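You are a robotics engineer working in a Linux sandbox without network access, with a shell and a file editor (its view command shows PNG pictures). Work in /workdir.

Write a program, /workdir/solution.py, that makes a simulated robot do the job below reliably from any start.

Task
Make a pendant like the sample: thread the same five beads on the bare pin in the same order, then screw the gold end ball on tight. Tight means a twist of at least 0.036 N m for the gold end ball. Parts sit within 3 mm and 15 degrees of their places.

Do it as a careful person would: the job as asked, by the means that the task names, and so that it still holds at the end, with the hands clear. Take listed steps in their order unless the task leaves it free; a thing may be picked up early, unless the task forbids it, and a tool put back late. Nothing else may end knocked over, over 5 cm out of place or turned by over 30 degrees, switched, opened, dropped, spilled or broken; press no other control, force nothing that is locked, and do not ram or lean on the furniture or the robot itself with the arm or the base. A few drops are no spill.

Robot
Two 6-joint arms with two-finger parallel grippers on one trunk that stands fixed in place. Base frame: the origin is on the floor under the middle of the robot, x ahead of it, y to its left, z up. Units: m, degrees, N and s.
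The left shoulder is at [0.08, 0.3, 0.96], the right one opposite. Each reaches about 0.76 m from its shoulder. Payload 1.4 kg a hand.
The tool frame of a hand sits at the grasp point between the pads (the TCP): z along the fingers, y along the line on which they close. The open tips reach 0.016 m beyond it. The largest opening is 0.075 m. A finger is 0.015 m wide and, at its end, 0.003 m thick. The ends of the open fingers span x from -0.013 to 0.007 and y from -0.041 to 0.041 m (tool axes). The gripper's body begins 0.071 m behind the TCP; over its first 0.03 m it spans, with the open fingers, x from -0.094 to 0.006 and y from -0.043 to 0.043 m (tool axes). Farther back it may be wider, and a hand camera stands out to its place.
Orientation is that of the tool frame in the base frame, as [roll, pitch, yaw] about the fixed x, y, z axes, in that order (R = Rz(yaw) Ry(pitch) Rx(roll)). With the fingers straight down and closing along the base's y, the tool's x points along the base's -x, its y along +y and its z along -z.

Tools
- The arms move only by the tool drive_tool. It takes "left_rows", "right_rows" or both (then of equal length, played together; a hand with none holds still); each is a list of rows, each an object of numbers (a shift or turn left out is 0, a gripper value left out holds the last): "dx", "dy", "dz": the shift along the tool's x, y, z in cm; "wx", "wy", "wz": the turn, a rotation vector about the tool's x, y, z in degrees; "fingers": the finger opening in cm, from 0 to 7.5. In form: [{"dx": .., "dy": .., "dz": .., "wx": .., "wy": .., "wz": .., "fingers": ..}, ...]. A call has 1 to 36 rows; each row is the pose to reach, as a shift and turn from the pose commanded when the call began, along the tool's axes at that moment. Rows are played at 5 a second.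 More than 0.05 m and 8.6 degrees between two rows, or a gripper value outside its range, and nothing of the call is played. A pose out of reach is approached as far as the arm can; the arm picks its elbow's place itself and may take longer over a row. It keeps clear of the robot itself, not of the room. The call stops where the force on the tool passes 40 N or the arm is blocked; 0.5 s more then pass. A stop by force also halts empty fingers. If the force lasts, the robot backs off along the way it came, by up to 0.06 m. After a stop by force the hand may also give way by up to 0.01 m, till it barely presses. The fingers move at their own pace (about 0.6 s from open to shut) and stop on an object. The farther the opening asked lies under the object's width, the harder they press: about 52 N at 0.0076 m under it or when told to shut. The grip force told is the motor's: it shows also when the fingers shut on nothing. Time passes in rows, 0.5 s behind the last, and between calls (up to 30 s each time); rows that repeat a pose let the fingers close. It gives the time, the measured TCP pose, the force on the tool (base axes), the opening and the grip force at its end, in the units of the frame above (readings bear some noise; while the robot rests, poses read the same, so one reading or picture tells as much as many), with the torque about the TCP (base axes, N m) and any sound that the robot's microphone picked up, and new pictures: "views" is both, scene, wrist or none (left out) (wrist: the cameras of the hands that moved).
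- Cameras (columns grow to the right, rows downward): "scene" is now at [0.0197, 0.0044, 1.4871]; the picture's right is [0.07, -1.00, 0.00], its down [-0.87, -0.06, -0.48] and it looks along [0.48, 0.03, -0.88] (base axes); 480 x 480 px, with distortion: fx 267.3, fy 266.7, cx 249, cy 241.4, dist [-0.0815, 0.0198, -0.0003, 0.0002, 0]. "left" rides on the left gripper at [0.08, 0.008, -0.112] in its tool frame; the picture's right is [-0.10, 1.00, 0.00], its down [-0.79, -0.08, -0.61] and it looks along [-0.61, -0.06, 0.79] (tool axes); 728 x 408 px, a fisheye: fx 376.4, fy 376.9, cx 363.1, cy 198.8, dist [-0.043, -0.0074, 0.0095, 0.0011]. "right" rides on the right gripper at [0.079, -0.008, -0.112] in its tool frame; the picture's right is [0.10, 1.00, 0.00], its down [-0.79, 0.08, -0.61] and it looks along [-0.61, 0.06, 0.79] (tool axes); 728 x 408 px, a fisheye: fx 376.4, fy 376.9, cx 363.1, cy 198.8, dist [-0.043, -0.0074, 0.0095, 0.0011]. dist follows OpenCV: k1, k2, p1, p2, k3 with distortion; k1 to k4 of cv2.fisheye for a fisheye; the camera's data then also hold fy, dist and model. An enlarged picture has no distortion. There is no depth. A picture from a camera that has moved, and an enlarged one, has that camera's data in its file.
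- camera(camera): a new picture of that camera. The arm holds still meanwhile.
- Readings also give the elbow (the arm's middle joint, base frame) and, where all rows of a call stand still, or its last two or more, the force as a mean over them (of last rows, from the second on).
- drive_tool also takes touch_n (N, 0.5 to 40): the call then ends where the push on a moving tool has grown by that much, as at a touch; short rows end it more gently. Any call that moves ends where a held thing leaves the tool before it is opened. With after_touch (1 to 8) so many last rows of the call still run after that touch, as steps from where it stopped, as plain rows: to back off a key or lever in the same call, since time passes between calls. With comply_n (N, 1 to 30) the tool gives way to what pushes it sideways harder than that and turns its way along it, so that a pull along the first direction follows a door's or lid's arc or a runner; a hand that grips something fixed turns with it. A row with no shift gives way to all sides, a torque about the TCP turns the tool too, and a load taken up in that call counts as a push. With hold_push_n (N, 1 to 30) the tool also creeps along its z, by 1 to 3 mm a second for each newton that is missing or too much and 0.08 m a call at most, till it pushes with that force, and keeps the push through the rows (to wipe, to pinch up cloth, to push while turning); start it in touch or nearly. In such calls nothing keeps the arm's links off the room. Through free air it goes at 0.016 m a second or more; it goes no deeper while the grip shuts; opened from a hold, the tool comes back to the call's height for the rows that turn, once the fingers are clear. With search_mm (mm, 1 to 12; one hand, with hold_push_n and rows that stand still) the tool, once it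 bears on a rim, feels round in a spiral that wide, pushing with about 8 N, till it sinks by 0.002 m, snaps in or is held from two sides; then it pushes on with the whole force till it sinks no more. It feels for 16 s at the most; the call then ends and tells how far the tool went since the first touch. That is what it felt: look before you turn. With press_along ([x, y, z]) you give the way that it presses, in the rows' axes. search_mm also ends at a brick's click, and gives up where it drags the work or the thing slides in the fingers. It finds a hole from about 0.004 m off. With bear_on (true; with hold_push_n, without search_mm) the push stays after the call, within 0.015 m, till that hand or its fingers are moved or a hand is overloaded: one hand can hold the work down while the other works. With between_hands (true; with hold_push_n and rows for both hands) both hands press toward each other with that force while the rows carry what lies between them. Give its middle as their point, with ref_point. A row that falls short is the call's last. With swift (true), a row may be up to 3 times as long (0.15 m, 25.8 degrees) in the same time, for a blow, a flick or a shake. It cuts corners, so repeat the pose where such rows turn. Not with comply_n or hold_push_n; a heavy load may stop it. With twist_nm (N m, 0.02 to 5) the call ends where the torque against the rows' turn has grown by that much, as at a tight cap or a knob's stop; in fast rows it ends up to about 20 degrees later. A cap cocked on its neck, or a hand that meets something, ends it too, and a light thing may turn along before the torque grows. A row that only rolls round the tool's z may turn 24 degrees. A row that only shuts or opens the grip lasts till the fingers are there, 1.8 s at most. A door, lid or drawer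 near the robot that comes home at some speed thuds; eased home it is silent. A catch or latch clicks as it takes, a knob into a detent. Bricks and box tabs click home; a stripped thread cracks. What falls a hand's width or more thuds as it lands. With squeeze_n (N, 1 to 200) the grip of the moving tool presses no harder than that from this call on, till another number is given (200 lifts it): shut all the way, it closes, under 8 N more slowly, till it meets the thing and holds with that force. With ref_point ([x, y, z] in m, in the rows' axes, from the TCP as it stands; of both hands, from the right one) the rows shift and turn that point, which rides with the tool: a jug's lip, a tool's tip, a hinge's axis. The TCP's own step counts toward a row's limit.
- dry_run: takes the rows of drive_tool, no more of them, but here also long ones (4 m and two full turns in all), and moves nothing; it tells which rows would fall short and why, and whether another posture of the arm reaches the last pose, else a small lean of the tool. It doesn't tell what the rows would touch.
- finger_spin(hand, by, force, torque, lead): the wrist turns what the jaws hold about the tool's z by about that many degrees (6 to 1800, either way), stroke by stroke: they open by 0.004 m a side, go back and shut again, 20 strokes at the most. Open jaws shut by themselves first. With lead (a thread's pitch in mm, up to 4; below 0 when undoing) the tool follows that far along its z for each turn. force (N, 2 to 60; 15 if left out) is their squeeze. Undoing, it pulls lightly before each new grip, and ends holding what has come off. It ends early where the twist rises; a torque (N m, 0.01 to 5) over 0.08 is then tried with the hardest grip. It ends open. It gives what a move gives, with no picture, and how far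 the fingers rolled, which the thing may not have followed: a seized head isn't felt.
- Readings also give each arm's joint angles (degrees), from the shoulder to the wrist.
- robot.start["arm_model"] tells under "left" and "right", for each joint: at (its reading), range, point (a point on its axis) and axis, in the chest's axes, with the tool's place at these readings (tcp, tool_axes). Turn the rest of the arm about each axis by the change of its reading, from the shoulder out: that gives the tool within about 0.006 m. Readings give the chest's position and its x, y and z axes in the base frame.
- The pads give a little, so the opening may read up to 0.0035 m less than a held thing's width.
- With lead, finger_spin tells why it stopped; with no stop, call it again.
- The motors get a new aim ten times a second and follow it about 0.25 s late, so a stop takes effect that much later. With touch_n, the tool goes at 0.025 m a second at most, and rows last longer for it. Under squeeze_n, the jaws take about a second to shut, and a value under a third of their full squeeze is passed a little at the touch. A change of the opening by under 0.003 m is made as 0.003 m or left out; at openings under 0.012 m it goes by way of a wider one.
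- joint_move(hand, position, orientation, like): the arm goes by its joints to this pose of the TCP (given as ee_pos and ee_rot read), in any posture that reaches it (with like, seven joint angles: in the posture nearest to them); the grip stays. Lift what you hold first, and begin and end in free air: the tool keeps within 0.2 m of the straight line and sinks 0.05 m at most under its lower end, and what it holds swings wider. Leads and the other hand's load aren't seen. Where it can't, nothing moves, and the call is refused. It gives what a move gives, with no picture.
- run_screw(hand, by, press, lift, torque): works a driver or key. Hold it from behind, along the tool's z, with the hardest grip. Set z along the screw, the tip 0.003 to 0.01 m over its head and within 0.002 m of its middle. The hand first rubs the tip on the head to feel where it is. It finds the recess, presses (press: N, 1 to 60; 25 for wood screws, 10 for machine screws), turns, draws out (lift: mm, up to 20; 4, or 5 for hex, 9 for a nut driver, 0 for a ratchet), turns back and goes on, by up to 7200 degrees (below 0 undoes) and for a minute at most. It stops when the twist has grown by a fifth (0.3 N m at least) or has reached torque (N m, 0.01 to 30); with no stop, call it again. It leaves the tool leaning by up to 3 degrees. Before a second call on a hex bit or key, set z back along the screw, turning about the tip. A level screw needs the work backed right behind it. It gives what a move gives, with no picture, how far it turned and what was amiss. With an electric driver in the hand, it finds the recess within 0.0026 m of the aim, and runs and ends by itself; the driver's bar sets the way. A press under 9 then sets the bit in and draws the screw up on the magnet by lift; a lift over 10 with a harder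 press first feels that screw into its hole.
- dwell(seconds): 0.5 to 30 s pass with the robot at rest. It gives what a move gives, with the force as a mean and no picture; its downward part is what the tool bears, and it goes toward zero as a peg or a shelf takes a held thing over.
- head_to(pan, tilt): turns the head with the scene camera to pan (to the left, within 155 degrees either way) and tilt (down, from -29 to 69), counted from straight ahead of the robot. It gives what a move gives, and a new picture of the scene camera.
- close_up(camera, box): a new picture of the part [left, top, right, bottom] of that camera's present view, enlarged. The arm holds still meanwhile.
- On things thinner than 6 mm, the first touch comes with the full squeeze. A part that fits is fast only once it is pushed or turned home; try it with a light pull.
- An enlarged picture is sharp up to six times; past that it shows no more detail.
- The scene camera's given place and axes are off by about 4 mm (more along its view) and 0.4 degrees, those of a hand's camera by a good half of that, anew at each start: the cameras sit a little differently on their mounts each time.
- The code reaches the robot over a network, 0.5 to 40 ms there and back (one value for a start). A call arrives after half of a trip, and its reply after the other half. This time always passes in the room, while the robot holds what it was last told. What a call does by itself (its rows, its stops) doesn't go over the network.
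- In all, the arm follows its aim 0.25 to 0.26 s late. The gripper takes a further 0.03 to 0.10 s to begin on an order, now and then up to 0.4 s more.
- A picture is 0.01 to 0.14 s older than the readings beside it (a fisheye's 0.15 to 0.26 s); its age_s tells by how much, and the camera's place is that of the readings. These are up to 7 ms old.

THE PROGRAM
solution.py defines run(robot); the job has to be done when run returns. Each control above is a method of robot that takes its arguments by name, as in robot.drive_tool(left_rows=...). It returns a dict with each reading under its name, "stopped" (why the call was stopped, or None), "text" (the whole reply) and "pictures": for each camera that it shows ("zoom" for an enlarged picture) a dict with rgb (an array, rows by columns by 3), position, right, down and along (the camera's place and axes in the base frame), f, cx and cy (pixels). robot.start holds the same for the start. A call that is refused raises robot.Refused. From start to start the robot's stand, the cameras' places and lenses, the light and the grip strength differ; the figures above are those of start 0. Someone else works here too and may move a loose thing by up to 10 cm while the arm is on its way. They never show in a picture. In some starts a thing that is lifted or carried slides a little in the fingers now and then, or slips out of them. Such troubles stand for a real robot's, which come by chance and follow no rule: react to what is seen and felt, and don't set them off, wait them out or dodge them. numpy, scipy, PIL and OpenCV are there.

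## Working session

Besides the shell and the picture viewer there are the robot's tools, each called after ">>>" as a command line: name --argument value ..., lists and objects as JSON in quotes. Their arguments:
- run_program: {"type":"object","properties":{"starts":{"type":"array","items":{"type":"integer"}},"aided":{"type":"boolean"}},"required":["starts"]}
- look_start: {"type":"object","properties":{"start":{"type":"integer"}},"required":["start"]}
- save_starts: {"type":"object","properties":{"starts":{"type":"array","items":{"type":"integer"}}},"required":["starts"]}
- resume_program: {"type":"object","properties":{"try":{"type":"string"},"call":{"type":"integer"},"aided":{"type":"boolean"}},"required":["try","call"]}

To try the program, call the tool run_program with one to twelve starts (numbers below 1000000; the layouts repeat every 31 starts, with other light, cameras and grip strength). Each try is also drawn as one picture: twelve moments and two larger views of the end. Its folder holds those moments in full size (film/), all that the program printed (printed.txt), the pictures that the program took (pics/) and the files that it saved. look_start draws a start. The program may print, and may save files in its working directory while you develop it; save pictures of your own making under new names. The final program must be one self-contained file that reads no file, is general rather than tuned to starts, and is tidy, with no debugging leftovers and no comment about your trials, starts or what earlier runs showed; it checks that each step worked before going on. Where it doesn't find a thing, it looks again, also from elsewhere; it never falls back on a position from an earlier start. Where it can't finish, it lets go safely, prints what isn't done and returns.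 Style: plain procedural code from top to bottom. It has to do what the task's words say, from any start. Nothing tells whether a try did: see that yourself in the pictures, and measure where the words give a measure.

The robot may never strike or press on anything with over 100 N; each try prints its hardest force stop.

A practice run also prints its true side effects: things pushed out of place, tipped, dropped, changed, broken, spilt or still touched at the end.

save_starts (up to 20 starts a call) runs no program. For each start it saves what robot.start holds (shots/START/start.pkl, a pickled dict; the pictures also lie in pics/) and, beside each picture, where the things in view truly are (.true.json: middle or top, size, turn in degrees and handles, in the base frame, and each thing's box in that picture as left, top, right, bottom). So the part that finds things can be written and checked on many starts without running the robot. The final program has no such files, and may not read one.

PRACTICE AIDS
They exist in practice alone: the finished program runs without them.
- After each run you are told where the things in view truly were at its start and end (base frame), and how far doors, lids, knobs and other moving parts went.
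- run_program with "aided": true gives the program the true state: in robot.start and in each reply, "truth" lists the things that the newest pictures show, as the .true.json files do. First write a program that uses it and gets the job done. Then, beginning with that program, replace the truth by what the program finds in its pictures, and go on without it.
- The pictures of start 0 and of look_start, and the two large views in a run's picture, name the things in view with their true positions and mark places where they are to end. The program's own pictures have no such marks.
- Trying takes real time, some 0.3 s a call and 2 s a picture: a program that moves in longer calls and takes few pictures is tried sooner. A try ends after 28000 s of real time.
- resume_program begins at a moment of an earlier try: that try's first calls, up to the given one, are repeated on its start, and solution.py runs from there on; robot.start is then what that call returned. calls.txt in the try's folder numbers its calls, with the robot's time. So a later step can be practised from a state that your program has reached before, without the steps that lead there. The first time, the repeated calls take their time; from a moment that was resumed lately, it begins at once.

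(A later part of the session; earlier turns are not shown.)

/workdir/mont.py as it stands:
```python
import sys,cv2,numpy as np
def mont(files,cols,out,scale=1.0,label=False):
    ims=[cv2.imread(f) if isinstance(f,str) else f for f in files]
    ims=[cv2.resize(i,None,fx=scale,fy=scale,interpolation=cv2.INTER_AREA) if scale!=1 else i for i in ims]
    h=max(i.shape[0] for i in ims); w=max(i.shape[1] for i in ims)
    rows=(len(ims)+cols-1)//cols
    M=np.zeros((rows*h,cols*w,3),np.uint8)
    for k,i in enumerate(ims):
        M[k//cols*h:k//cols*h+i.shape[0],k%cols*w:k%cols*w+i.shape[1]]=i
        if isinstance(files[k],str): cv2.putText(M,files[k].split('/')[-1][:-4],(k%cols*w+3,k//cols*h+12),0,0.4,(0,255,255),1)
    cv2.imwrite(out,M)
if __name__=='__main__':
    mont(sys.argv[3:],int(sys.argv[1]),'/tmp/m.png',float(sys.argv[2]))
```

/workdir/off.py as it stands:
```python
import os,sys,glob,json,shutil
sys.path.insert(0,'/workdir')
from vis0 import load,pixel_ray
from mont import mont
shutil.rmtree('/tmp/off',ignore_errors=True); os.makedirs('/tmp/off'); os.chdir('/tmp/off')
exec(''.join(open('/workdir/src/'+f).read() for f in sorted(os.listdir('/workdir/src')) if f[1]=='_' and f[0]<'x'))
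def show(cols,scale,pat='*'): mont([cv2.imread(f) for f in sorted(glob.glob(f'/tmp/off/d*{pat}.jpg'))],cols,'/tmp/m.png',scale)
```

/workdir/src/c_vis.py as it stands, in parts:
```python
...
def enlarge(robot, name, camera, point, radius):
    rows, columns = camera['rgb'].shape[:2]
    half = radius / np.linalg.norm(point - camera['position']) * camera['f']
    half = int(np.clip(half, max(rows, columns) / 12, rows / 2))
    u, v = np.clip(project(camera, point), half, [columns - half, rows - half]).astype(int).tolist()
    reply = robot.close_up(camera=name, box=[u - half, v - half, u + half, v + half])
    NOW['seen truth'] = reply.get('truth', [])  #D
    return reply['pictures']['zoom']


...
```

```bash
cd /workdir; grep -v 'creep\|STORED' runs/025_start5/dbg.txt | cut -c1-190
```

```text
   1.6 mount left [-2.31  0.06 -2.9 ] 1.0090896837366352 [ 0.21 33.69  0.09]
  10.2 mount right [ 0.81 -1.19 -1.67] 1.0126490362630407 [  0.05 -34.27   0.29]
  17.1 HAND green left [  44.66   37.52   97.5    35.48  113.23 -113.  ] [  56.01   40.29   70.61   59.59  113.23 -113.  ]
  21.7 zeros left [ 0.4   0.46 -0.65 -0.32  0.41  1.23] [0.5 0.5 0.5 0.6 4.1]
  21.7 zeros left [ 0.37  0.37 -0.53 -0.42  0.37  1.17] [0.5 0.5 0.7 0.4 3.4]
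  25.2 zeros left [ 0.4   0.32 -0.33 -0.61  0.47  1.19] [0.4 0.3 0.7 0.6 3.5 0.7 0.8 0.6 1.2 0.5]
  25.2 zeros left [ 0.36  0.34 -0.39 -0.56  0.41  1.18] [0.4 0.3 0.7 0.6 3.5 0.8 0.9 0.7 1.5 0.4]
  29.2 pick green miss [  3.68  -0.51 -40.12] 1.98 score 0.76 vs map [2.07 0.02 0.82]
  34.3 pick green miss [ -0.49   0.91 -17.56] -1.03 score 0.72 vs map [2.47 0.36 0.33]
  36.3 pick green miss [ 0.05 -0.65 -9.15] 0.62 score 0.64 vs map [ 2.36 -0.09  0.67]
  40.0 pick green miss [ 0.55 -0.91 -0.  ] 1.06 score 0.64 vs map [ 2.42 -0.    0.61]
  43.0 pick green miss [ 0.81 -0.91  0.71] 1.16 score 0.67 vs map [ 2.45 -0.2   0.61]
  46.0 pick green miss [-0.63  0.7  -0.7 ] -0.9 score 0.6 vs map [ 2.74 -0.14 -1.78]
  49.0 pick green miss [-0.7   0.49 -0.3 ] -0.73 score 0.58 vs map [ 2.59 -0.45 -1.68]
  52.1 pick green miss [-0.33 -0.    1.3 ] -0.14 score 0.61 vs map [ 2.32 -0.03 -1.22]
  54.2    fingers left 0 0.0148 10.6  []
  54.2      mouth 0.42 tilt [10.07  0.27]
  54.2   gripped [ 0.22 -1.11  8.66]
  56.5      mouth 0.4 tilt [3.45 0.4 ]
  56.5   lifted [ 0.23 -1.07  8.69] 0.54 0.0148
  59.4 tip green [1.49 0.39 0.  ] 0.67
  59.4      mouth 0.37 tilt [1.98 2.27]
  59.4   miss [ 18.34   5.14 -17.91] drift [0. 0.] 4.5 held [-0.01 -0.96  8.58] 0.51 truth ([-19.0, -5.0, 21.0], 0) [0.5, -0.1, 0.3]
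  64.5      mouth 0.36 tilt [0.56 3.29]
  64.5   miss [  4.88   1.7  -14.23] drift [2.76 1.56] 3.3 held [-0.09 -1.    8.54] 0.49 truth ([-5.0, -1.0, 18.0], 0) [-1.1, 2.8, -0.1]
  68.4      mouth 0.36 tilt [1.38 2.25]
  68.4   miss [ 1.36 -0.34 -9.82] drift [3.24 1.32] 3.2 held [ 0.12 -0.77  8.64] 0.51 truth ([-1.0, 1.0, 13.0], 1) [-1.3, 2.5, -0.1]
  72.1      mouth 0.37 tilt [0.44 2.46]
  72.1   miss [-1.42  0.53 -6.15] drift [3.12 1.44] 3.5 held [-0.02 -0.94  8.58] 0.51 truth ([2.0, -0.0, 10.0], 0) [-0.9, 1.4, 1.2]
  75.6      mouth 0.37 tilt [0.53 2.44]
  75.6   miss [-0.12 -1.44 -1.43] drift [2.88 1.2 ] 3.3 held [ 0.07 -0.9   8.61] 0.5 truth ([1.0, 2.0, 5.0], 1) [-2.8, 2.2, -0.6]
  76.9      mouth 0.38 tilt [1.99 1.29]
  76.9   miss [-0.51 -0.93 -3.64] drift [2.28 0.72] 3.3 held [ 0.02 -1.03  8.59] 0.49 truth ([1.0, 1.0, 7.0], 1) [-1.4, 2.4, -1.0]
  80.1      mouth 0.38 tilt [3.1  2.81]
  80.1   miss [-0.87  0.31 -4.93] drift [2.16 0.24] 3.3 held [ 0.2  -0.73  8.68] 0.51 truth ([2.0, -0.0, 8.0], 1) [-0.7, 0.1, 0.4]
  82.4      mouth 0.37 tilt [2.14 2.12]
  82.4   miss [-0.66 -0.3  -3.43] drift [1.8  0.12] 3.3 held [ 0.18 -0.95  8.67] 0.49 truth ([2.0, 1.0, 7.0], 1) [0.9, -0.7, 0.5]
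  83.8      mouth 0.37 tilt [2.15 2.11]
  83.8   miss [-0.5  -0.44 -3.23] drift [ 1.56 -0.24] 3.2 held [ 0.27 -0.91  8.71] 0.48 truth ([2.0, 1.0, 7.0], 1) [0.7, -0.1, 1.3]
  87.9      mouth 0.39 tilt [-2.49  0.41]
  87.9   miss [-0.54  0.33  2.56] drift [ 1.44 -0.72] 3.2 held [ 0.03 -0.8   8.6 ] 0.54 truth ([1.0, -0.0, 1.0], 0) [0.0, -0.2, 0.8]
  91.8      mouth 0.45 tilt [1.16 1.46]
  91.8   miss [ 1.51 -1.29 13.69] drift [ 1.56 -0.6 ] 3.2 held [ 0.1  -0.98  8.63] 0.52 truth ([0.0, 2.0, -10.0], 1) [0.6, 0.3, 0.7]
  93.5    fingers left 0.028 0.0277 0.0  []
  95.5 RESULT green ([-1.0, -0.0, -55.0], 0)
  95.5 HAND silver right [  42.01   16.21  131.81   22.47  113.23 -113.  ] [  48.37   25.39   94.14   50.97  113.23 -113.  ]
 105.7 zeros right [-0.7  -1.56  1.66 -1.69 -0.13 -1.98] [4.2 1.6 1. ]
 105.7 zeros right [-0.71 -1.55  1.71 -1.78 -0.14 -1.98] [4.1 2.3 0.9]
 109.2 zeros right [-0.93 -0.02  0.13 -0.51 -0.44 -2.12] [7.  1.8 1.  9.2 2.4 1.  1.  1. ]
 109.2 zeros right [-0.97 -0.1   0.22 -0.59 -0.48 -2.13] [6.9 1.8 1.1 8.2 2.5 1.5 0.6 0.9]
 113.3 pick silver miss [ -2.52  -2.51 -35.02] 3.38 score 0.3 vs map [-1.16 -1.81 -6.12]
 117.1 pick silver miss [ -0.02  -0.38 -19.84] 0.34 score 0.27 vs map [-1.22 -1.18 -5.41]
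 119.2 pick silver miss [ 0.16 -0.34 -8.87] 0.23 score 0.27 vs map [-1.16 -1.55 -4.35]
 123.1 pick silver miss [ 0.1  -0.64  0.3 ] 0.53 score 0.31 vs map [-1.19 -1.85 -4.51]
 124.2 pick silver miss [-0.13  0.15  0.11] -0.08 score 0.29 vs map [-1.15 -1.97 -4.51]
 126.6    fingers right 0 0.0137 12.2  []
 126.6      mouth 0.35 tilt [ 2.83 -3.3 ]
 126.6   gripped [-0.93  1.    9.44]
 128.9      mouth 0.32 tilt [-1.13  3.02]
 128.9   lifted [-1.11  0.94  9.4 ] 0.34 0.0137
 132.1 tip silver [ 0.18 -0.76  0.  ] 0.62
 132.1      mouth 0.33 tilt [-1.01  3.06]
 132.1   miss [ 15.95  -6.61 -16.55] drift [0. 0.] 4.0 held [-1.14  0.84  9.38] 0.36 truth ([-16.0, 7.0, 22.0], 1) [0.7, -0.5, 1.0]
 137.4      mouth 0.29 tilt [-0.18  3.05]
 137.4   miss [  3.83  -2.32 -11.12] drift [ 2.28 -2.4 ] 2.9 held [-1.06  0.8   9.42] 0.34 truth ([-3.0, 2.0, 16.0], 1) [-1.4, -1.7, -0.3]
 141.1      mouth 0.29 tilt [-21.79  17.98]
 141.1   miss [-5.3   0.5  -8.67] drift [ 2.88 -2.88] 2.9 held [ 1.98  1.03 10.86] 0.36 truth ([2.0, 2.0, 14.0], 1) [0.8, 0.8, 0.8]
 145.2      mouth 0.31 tilt [-2.91 -2.29]
 145.2   miss [ 1.61  1.35 -1.12] drift [ 0.96 -0.36] 2.6 held [-0.75  0.48  9.58] 0.33 truth ([-1.0, -2.0, 6.0], 1) [1.2, 0.9, 0.9]
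 148.9      mouth 0.33 tilt [-0.23  3.05]
 148.9   miss [ 1.62  0.07 -4.72] drift [ 1.2  -0.48] 2.7 held [-0.93  0.79  9.49] 0.34 truth ([0.0, -0.0, 10.0], 1) [-1.8, -3.1, -1.5]
 152.2      mouth 0.29 tilt [-36.2   20.59]
 152.2   miss [-6.62  1.13 -4.84] drift [ 2.04 -1.8 ] 2.8 held [ 2.7   0.66 11.21] 0.36 truth ([1.0, 2.0, 10.0], 1) [-1.4, 0.4, 0.5]
 156.1      mouth 0.3 tilt [-0.25  3.05]
 156.1   miss [ 4.58 -0.89 -1.17] drift [ 0.72 -0.12] 2.8 held [-0.98  0.71  9.49] 0.33 truth ([-3.0, 1.0, 6.0], 1) [1.8, 2.1, 0.8]
 159.8      mouth 0.3 tilt [-0.28  3.04]
 159.8   miss [ 3.6  -1.62 -4.17] drift [ 2.52 -2.16] 2.9 held [-0.61  0.4   9.66] 0.36 truth ([-2.0, 2.0, 9.0], 1) [-1.4, -0.5, -1.0]
 163.6      mouth 0.28 tilt [-20.48  -2.78]
 163.6   miss [-5.21 -2.81 -6.64] drift [ 2.52 -2.4 ] 2.9 held [ 1.32 -0.49 10.58] 0.37 truth ([2.0, 2.0, 12.0], 1) [0.9, 0.7, 1.2]
 168.0      mouth 0.32 tilt [-0.62  4.03]
 168.0   miss [ 3.62  3.46 -1.9 ] drift [ 1.44 -1.32] 2.7 held [-1.22  0.96  9.43] 0.34 truth ([-2.0, -3.0, 7.0], 0) [-0.3, 0.1, -1.2]
 172.1      mouth 0.3 tilt [-1.3  4. ]
 172.1   miss [-0.62 -1.19 -9.16] drift [ 1.56 -1.08] 2.8 held [-0.97  0.83  9.55] 0.36 truth ([2.0, 2.0, 14.0], 1) [-0.5, -1.1, 0.6]
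 175.8      mouth 0.31 tilt [ 0.2  -4.07]
 175.8   miss [ 0.11 -1.32 -3.88] drift [ 1.68 -1.56] 2.8 held [-1.14  0.91  9.47] 0.35 truth ([1.0, 1.0, 9.0], 1) [0.7, 0.4, 0.8]
 179.1      mouth 0.32 tilt [12.2  2.8]
 179.1   miss [ 1.65  0.04 -2.87] drift [ 2.04 -2.04] 2.9 held [-1.05  0.87  9.51] 0.36 truth ([1.0, -0.0, 8.0], 1) [-0.8, -0.1, 0.0]
 182.4      mouth 0.31 tilt [13.19  3.  ]
 182.4   miss [ 1.12  0.18 -4.56] drift [ 2.64 -2.64] 2.9 held [-0.57  1.08  9.73] 0.36 truth ([1.0, -0.0, 10.0], 1) [-1.7, -1.7, -0.5]
 185.6      mouth 0.33 tilt [-1.31  3.99]
 185.6   miss [-1.17  0.44 -4.97] drift [ 2.52 -2.52] 3.0 held [-1.18  0.63  9.45] 0.35 truth ([2.0, -0.0, 10.0], 1) [-1.9, -2.2, -0.3]
 188.9      mouth 0.33 tilt [-32.96  -0.77]
 188.9   miss [-6.34 -0.38 -5.07] drift [ 2.16 -1.8 ] 2.9 held [ 0.95 -0.52 10.46] 0.37 truth ([3.0, -0.0, 10.0], 1) [-0.8, -0.4, -0.6]
 192.8      mouth 0.33 tilt [-0.28  3.04]
 192.8   miss [ 2.89  1.37 -0.62] drift [ 0.96 -0.48] 2.7 held [-1.02  0.81  9.54] 0.36 truth ([-2.0, -1.0, 5.0], 1) [1.6, 0.8, -0.1]
 196.4      mouth 0.32 tilt [-0.28  4.06]
 196.4   miss [ 1.06 -0.56 -5.24] drift [ 1.68 -1.2 ] 2.8 held [-1.06  0.72  9.52] 0.36 truth ([0.0, 1.0, 10.0], 1) [-1.5, -2.6, -0.5]
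 199.6      mouth 0.32 tilt [-1.21  2.99]
 199.6   miss [ 0.74 -0.92 -5.24] drift [ 2.04 -1.8 ] 2.8 held [-1.1   0.86  9.5 ] 0.35 truth ([0.0, 1.0, 10.0], 1) [-1.5, -1.7, 0.3]
 203.0      mouth 0.3 tilt [-1.16  3.01]
 203.0   miss [ 0.39 -1.35 -2.77] drift [ 2.52 -2.4 ] 2.9 held [-0.97  0.68  9.56] 0.35 truth ([1.0, 1.0, 8.0], 1) [0.3, 0.1, 0.8]
 207.7    fingers right 0.028 0.0277 0.0  []
 209.0 RESULT silver ([0.0, -0.0, -45.0], 0)
 209.0 HAND white right [  63.63   48.59   77.33   44.57  113.23 -113.  ] [  48.37   25.39   94.14   50.97  113.23 -113.  ]
 211.9 pick white miss [ -0.91  -2.22 -41.4 ] 2.3 score 0.84 vs map [1.11 0.82 6.72]
 216.3 pick white miss [ -0.21   0.24 -18.13] -0.22 score 0.82 vs map [ 1.88 -0.11  6.34]
 218.3 pick white miss [ 0.14 -0.08 -9.94] 0.07 score 0.78 vs map [1.79 0.2  6.56]
 221.9 pick white miss [ 0.79 -0.18  1.26] 0.11 score 0.8 vs map [1.72 0.18 6.08]
 224.1    fingers right 0 0.0155 12.1  []
 224.1      mouth 0.36 tilt [-0.64 -2.47]
 224.1   gripped [1.26 0.32 9.2 ]
 226.4      mouth 0.38 tilt [-1.04  6.62]
 226.4   lifted [1.34 0.63 9.25] 0.59 0.0155
 229.5 tip white [ 1.47 -1.88  0.  ] 0.58
 229.5      mouth 0.37 tilt [-2.17  5.4 ]
 229.5   miss [ 18.68  -8.91 -11.97] drift [0. 0.] 4.0 held [1.82 1.26 9.47] 0.56 truth ([-19.0, 10.0, 22.0], 1) [1.5, 1.4, 0.5]
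 235.0      mouth 0.32 tilt [-1.94  4.76]
 235.0   miss [ 2.08 -1.9  -8.41] drift [ 1.32 -1.44] 2.7 held [1.53 0.87 9.34] 0.54 truth ([-1.0, 2.0, 18.0], 1) [-1.2, -0.7, 1.3]
 238.7      mouth 0.35 tilt [-1.89  4.05]
 238.7   miss [ 0.49 -0.71 -2.92] drift [ 1.32 -1.44] 2.7 held [1.23 0.48 9.2 ] 0.52 truth ([1.0, 1.0, 13.0], 1) [-0.5, 1.3, 0.7]
 242.0      mouth 0.34 tilt [-1.18 -1.62]
 242.0   miss [ 1.33  0.98 -1.79] drift [ 1.56 -1.44] 2.6 held [1.44 0.69 9.3 ] 0.52 truth ([0.0, -1.0, 12.0], 1) [-1.0, 0.2, -0.6]
 244.3      mouth 0.34 tilt [-0.61  4.19]
 244.3   miss [ 0.31  0.62 -4.39] drift [ 1.44 -1.56] 2.7 held [1.49 1.   9.32] 0.54 truth ([1.0, -0.0, 14.0], 1) [-3.0, -0.5, 0.2]
 248.8      mouth 0.35 tilt [-1.93  4.76]
 248.8   miss [-1.06 -0.42  1.16] drift [ 1.2  -1.56] 2.7 held [1.49 1.22 9.32] 0.55 truth ([2.0, 1.0, 9.0], 1) [-0.6, 0.4, 0.3]
 253.3      mouth 0.34 tilt [4.04 3.11]
 253.3   miss [-5.23 -0.56  5.05] drift [ 0.72 -0.84] 2.8 held [1.69 1.01 9.43] 0.53 truth ([7.0, 1.0, 6.0], 6) [-1.5, 0.8, 4.3]
 256.7    stopped right stopped in row 4 (right hand): the held thing left the tool; the commanded pose is now the measured one
```

```bash
cd /workdir; python3 - <<'E'
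exec(open('/workdir/off.py').read())
d='/workdir/runs/025_start5/'
calls=[l.split() for l in open(d+'calls.txt')]
want=[59.4,72.1,80.1,83.8,87.9,91.8,95.5,124.2,132.1,141.1,196.4,203.0,221.9,229.5,242.0,244.3,248.8,253.3]
ims=[]
for t in want:
    n=min((c for c in calls if c[3]=='close_up'),key=lambda c:abs(float(c[1])-t))[0]
    im=cv2.imread(d+f'pics/{int(n):03d}_zoom.png')
    im=cv2.resize(im[150:620,130:600],(270,270),interpolation=cv2.INTER_AREA); cv2.putText(im,str(t),(3,14),0,0.5,(0,255,255)); ims.append(im)
mont(ims,6,'/tmp/m.png',1)
E
```

```text
[ WARN:0@0.454] global loadsave.cpp:275 findDecoder imread_('/workdir/runs/025_start5/pics/052_zoom.png'): can't open/read file: check file path/integrity
Traceback (most recent call last):
  File "<stdin>", line 9, in <module>
TypeError: 'NoneType' object is not subscriptable
```

View /tmp/m.png

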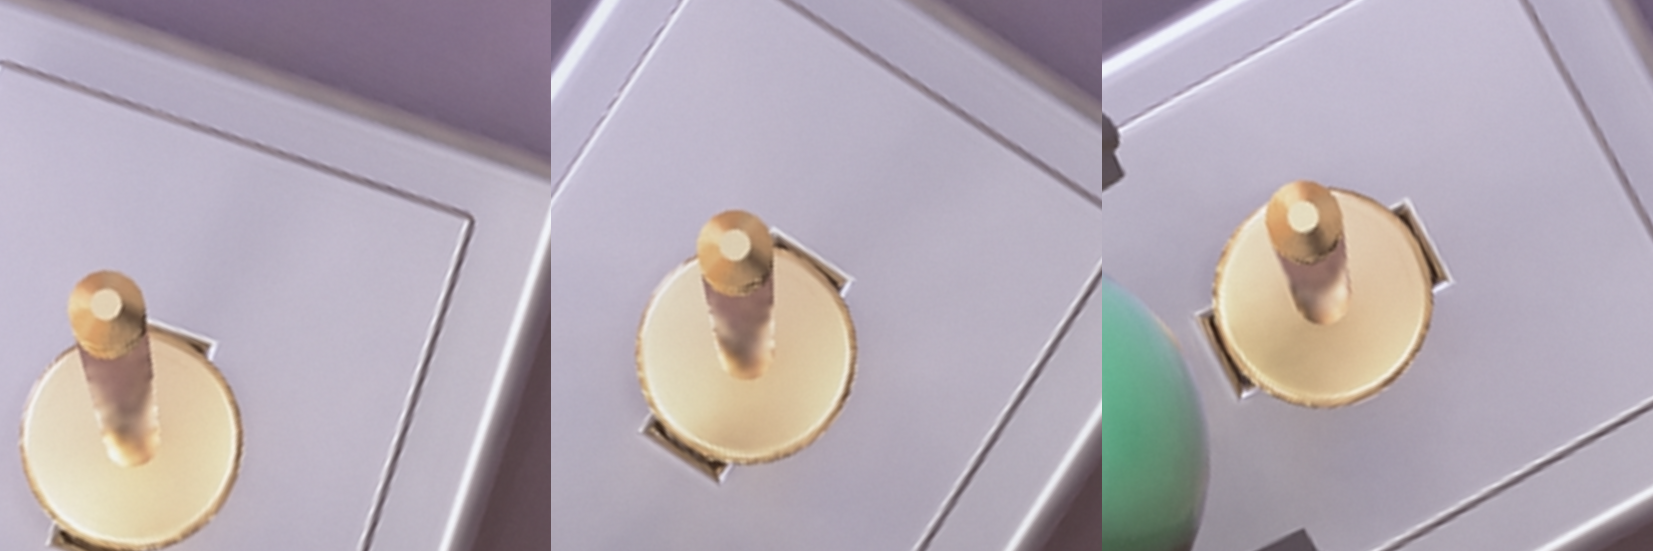

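```bash
cd /workdir; ls; ls src runs | head -100; wc -l src/*.py; cat mk.sh
```

```text
__pycache__
cal1.py
cal2.py
cal3.py
calres.pkl
col.pkl
col1.py
d6.py
e1.py
e2.py
e3.py
e4.py
e5.py
e6.py
kin.py
kin2.py
lib0.py
mk.sh
mont.py
obs.pkl
off.py
pics
plot.py
runs
shots
solution.py
src
src_old
start0
t_tips.py
t_tips2.py
t_tips3.py
tab.py
tips1.py
vis0.py
vis1.py
runs:
002_start1
004_start0
004_start1
004_start3
004_start7
005_start1
006_start1
007_start1
008_start1
008_start5
009_start1
009_start4
009_start6
010_start13
010_start2
010_start3
010_start6
010_start7
010_start9
011_start5
012_start1
012_start5
012_start7
013_start7
014_start7
015_start7
016_start7
017_start1
017_start6
017_start7
018_start1
018_start5
019_start7
020_start7
021_start7
022_start7
023_start7
024_start5
025_start5

src:
a_base.py
b_arm.py
c_vis.py
d_cal.py
f_pick.py
g_thread.py
x0.py
x1.py
x2.py
x3.py
x4.py
x5.py
x6.py
x6b.py
x7.py
x7b.py
x8.py
x9.py
   71 src/a_base.py
  142 src/b_arm.py
  208 src/c_vis.py
   81 src/d_cal.py
   44 src/f_pick.py
   35 src/g_thread.py
   13 src/x0.py
   92 src/x1.py
   33 src/x2.py
   25 src/x3.py
   84 src/x4.py
   27 src/x5.py
   39 src/x6.py
    9 src/x6b.py
   35 src/x7.py
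    6 src/x7b.py
   21 src/x8.py
   40 src/x9.py
 1005 total
#!/bin/bash
cd /workdir/src && cat [a-h]_*.py "$@" > ../solution.py && cd .. && python3 -m py_compile solution.py
```

```bash
cd /workdir; cat src/a_base.py src/b_arm.py
```

```text
import cv2
import numpy as np
from scipy.optimize import least_squares
from scipy.spatial.transform import Rotation
import pickle  #D
np.set_printoptions(linewidth=200, suppress=True, precision=2)  #D
DBG = []  #D
LOG = open('dbg.txt', 'w')  #D
def log(*a): print(f"{NOW.get('time', 0):6.1f}", *a, file=LOG, flush=True)  #D
def keep(name, im): DBG.append(name); cv2.imwrite(f'd{len(DBG):03d}_{name}.jpg', im)  #D

MM = 0.001
UP = np.array([0.0, 0.0, 1.0])
OTHER = {'left': 'right', 'right': 'left'}
SIDE = {'left': 1, 'right': -1}

# The arm: its six working joints and the lost motion (degrees) of each.
JOINTS = [0, 1, 3, 4, 5, 6]
PLAY = np.array([0.4, 1.8, 1.0, 0.75, 0.5, 0.5])

# The hand, in tool axes: where a bead is held, and the pads' front corners.
GRASP = np.array([0.0, 0.0, 0.010])
PAD_CORNER = np.array([0.005, 0.0, 0.016])
FINGER_OUTLINES = {
    -1: [(-2.75, -7.6), (0, 0), (1.0, -0.15), (1.8, 0.1), (2.8, -0.7), (5.05, -7.6)],
    1: [(-5.4, -7.6), (-2.85, -0.5), (-1.6, 0.35), (-0.8, 0), (0, 0), (1.1, -7.6)]}

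# Leaning one way the hand's camera looks at the fingertips from the side; leaning the other way,
# with the wrist rolled round, it looks straight down on them.
SIDE_TILT = 35
OVERHEAD_LEAN = 25
OVERHEAD_ROLL = -113

# The parts: radius, half axis along the bore and half height (mm), and their tone.
SHAPES = {'green': (7.86, 6.55, 5.5), 'pink': (7.9, 6.58, 5.5), 'blue': (7.9, 6.58, 5.5),
          'black': (6.8, 5.4, 4.5), 'red': (6.8, 5.4, 4.5), 'white': (8.35, 8.25, 6.5),
          'silver': (7.3, 5.48, 4.5), 'gold': (7.1, 7.3, 6.8)}
TONES = {'green': (4.84, -0.31, -0.26), 'pink': (5.08, 0.59, 0.2), 'blue': (4.9, -0.04, 0.47),
         'black': (4.57, 0.15, -0.01), 'red': (4.78, 0.75, 0), 'white': (5.32, 0.11, -0.02),
         'silver': (5.27, 0.11, -0.05), 'gold': (5.12, 0.23, -0.31)}
MOUTH_RADII = (1.9, 2.7)
PIN_RADIUS = 1.5
PIN_FLAT = 0.62
PIN_THREAD = 6.5
PIN_LENGTH = 61 * MM
HOLDER_TO_TIP = 63 * MM

NOW = {}     # the latest readings
ARMS = {}    # what is known about each arm
PLACES = {}  # where the things are


class Trouble(Exception):
    """A step can't be finished."""


def unit(v):
    return np.asarray(v, float) / np.linalg.norm(v)


def rotation(degrees):
    return cv2.Rodrigues(np.radians(np.asarray(degrees, float)))[0]


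def turn_of(R):
    return Rotation.from_matrix(R).as_rotvec(degrees=True)


def attitude(yaw, tilt=SIDE_TILT):
    """Fingers down, leaning by tilt toward the heading yaw."""
    return rotation([0, 0, yaw]) @ rotation([0, -tilt, 0]) @ np.diag([-1.0, 1.0, -1.0])


# ---------------------------------------------------------------- the arms

def chain(hand, q, point=(0, 0, 0)):
    """Place of a point of the tool, the tool's axes and their Jacobian at the joint angles q."""
    model = ARMS[hand]['model']
    R, shift = np.array(NOW['chest axes'], float).T, ARMS[hand]['chest']
    axes, pivots = [], []
    for i, angle in zip(JOINTS, q):
        axis, pivot = unit(R @ model['axis'][i]), R @ model['point'][i] + shift
        turn = rotation(axis * (angle - model['at'][i]))
        R, shift = turn @ R, turn @ (shift - pivot) + pivot
        axes.append(axis)
        pivots.append(pivot)
    tool = R @ np.transpose(model['tool_axes'])
    place = R @ model['tcp'] + shift + tool @ point
    return place, tool, np.c_[np.radians(np.cross(axes, place - np.array(pivots))), axes].T


def joints_for(hand, place, tool, q, point=(0, 0, 0)):
    for _ in range(12):
        p, R, jacobian = chain(hand, q, point)
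        step = np.linalg.solve(jacobian, np.r_[place - p, turn_of(tool @ R.T)])
        q = q + step / max(1, np.abs(step).max() / 15)
        if np.abs(step).max() < 0.002:
            return q
    raise Trouble(f'the {hand} hand does not reach that far')


def read_pose(hand):
    return (np.array(NOW[hand + '_ee_pos']),
            Rotation.from_euler('xyz', NOW[hand + '_ee_rot'], degrees=True).as_matrix())


def true_pose(hand, point=GRASP):
    """Where a point of the tool is once the joints' zero errors are allowed for."""
    return chain(hand, ARMS[hand]['q'] + ARMS[hand]['zero'], point)[:2]


def note(reply):
    NOW.update(reply)
    for hand, arm in ARMS.items():
        arm['q'] = joints_for(hand, *read_pose(hand), np.array(NOW[hand + '_joint angles'])[JOINTS])
    return reply


def play(robot, hand, path, opening=None, **options):
    """Command a path of joint angles. Gives the reason why it was cut short, if it was."""
    arm = ARMS[hand]
    for k in range(0, len(path), 36):
        p0, R0, _ = chain(hand, arm['aim'])
        rows = []
        for q in path[k:k + 36]:
            p, R, _ = chain(hand, q)
            row = np.r_[R0.T @ (p - p0) * 100, turn_of(R0.T @ R)].tolist()
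            rows.append(dict(zip(('dx', 'dy', 'dz', 'wx', 'wy', 'wz'), row)))
        if opening is not None:
            rows[0]['fingers'] = float(opening * 100)
        stopped = note(robot.drive_tool(**{hand + '_rows': rows}, **options))['stopped']
        arm['aim'] = arm['q'] if stopped else q
        if stopped:
            log('   stopped', hand, stopped)  #D
            return stopped
    return None


def aimed_pose(hand, point=GRASP):
    return chain(hand, ARMS[hand]['aim'] + ARMS[hand]['zero'], point)[:2]


def path_through(hand, poses, point=GRASP):
    arm = ARMS[hand]
    q, path = arm['aim'] + arm['zero'], []
    for place, tool in poses:
        q = joints_for(hand, place, tool, q, point)
        path.append(q - arm['zero'])
    return path


def line(start, end, pace):
    """Poses along a straight line with an even turn."""
    turn = turn_of(end[1] @ start[1].T)
    count = 1 + int(max(np.linalg.norm(end[0] - start[0]) / pace, np.linalg.norm(turn) / 6))
    return [(start[0] + share * (end[0] - start[0]), rotation(share * turn) @ start[1])
            for share in np.arange(1, count + 1) / count]


def travel(robot, hand, stops, opening=None, pace=0.025, point=GRASP):
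    """Carry a point of the tool along straight lines through some poses (place, axes)."""
    poses = [aimed_pose(hand, point)]
    for stop in stops:
        poses += line(poses[-1], stop, pace)
    stopped = play(robot, hand, path_through(hand, poses[1:] + poses[-1:], point), opening)
    if stopped:
        raise Trouble(f'the {hand} arm was stopped: {stopped}')


def creep_to(robot, hand, target, sideways, height, point=GRASP, stride=4 * MM, tries=14):
    """Ease a point of the tool to a target; the joints' friction is outdone by aiming past it."""
    for _ in range(tries):
        miss = target - true_pose(hand, point)[0]
        log('     creep', hand, miss / MM, NOW[hand + '_wrist_force'])  #D
        if np.linalg.norm(miss[:2]) < sideways and abs(miss[2]) < height:
            return True
        aim, tool = aimed_pose(hand, point)
        step = np.clip(miss * [0.6, 0.6, 0.8], -stride, stride)
        travel(robot, hand, [(aim + step, tool)], pace=2 * MM, point=point)
    return False


def set_fingers(robot, hand, opening, **options):
    play(robot, hand, [ARMS[hand]['aim']] * 3, opening, **options)
    log('   fingers', hand, opening, NOW[hand + '_opening'], NOW[hand + '_finger_force'], NOW['stopped'] or '', [l for l in NOW['text'].split('\n') if 'sound' in l or 'hear' in l])  #D
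    return NOW[hand + '_opening']


def heading(hand, place):
    """The yaw in which the arm stretches toward a place."""
    reach = place - ARMS[hand]['chest'] - ARMS[hand]['model']['point'][0]
    return np.degrees(np.arctan2(reach[1], reach[0]))


def overhead_joints(hand, place):
    """The joint angles that put the grasp point at a place, with the camera right above it."""
    def misfit(q):
        p, R, _ = chain(hand, np.r_[q, OVERHEAD_ROLL], GRASP)
        return np.r_[(p - place) * 5, R[2, 1], R[2, 0] - np.sin(np.radians(OVERHEAD_LEAN))]
    return np.r_[least_squares(misfit, [40, 40, 80, 55, 115]).x, OVERHEAD_ROLL]


def overhead(hand, place):
    return chain(hand, overhead_joints(hand, place) + ARMS[hand]['zero'] * [0, 0, 0, 0, 0, 0])[1]


def swing(robot, hand, q, opening=None):
    """Go to other joint angles through free air."""
    start = ARMS[hand]['aim']
    count = 1 + int(np.linalg.norm((q - start) * [1.4, 1.4, 1.2, 1, 1, 1]) / 5)
    stopped = play(robot, hand, [start + (q - start) * min(1, k / count) for k in range(1, count + 2)], opening)
    if stopped:
        raise Trouble(f'the {hand} arm was stopped: {stopped}')
```

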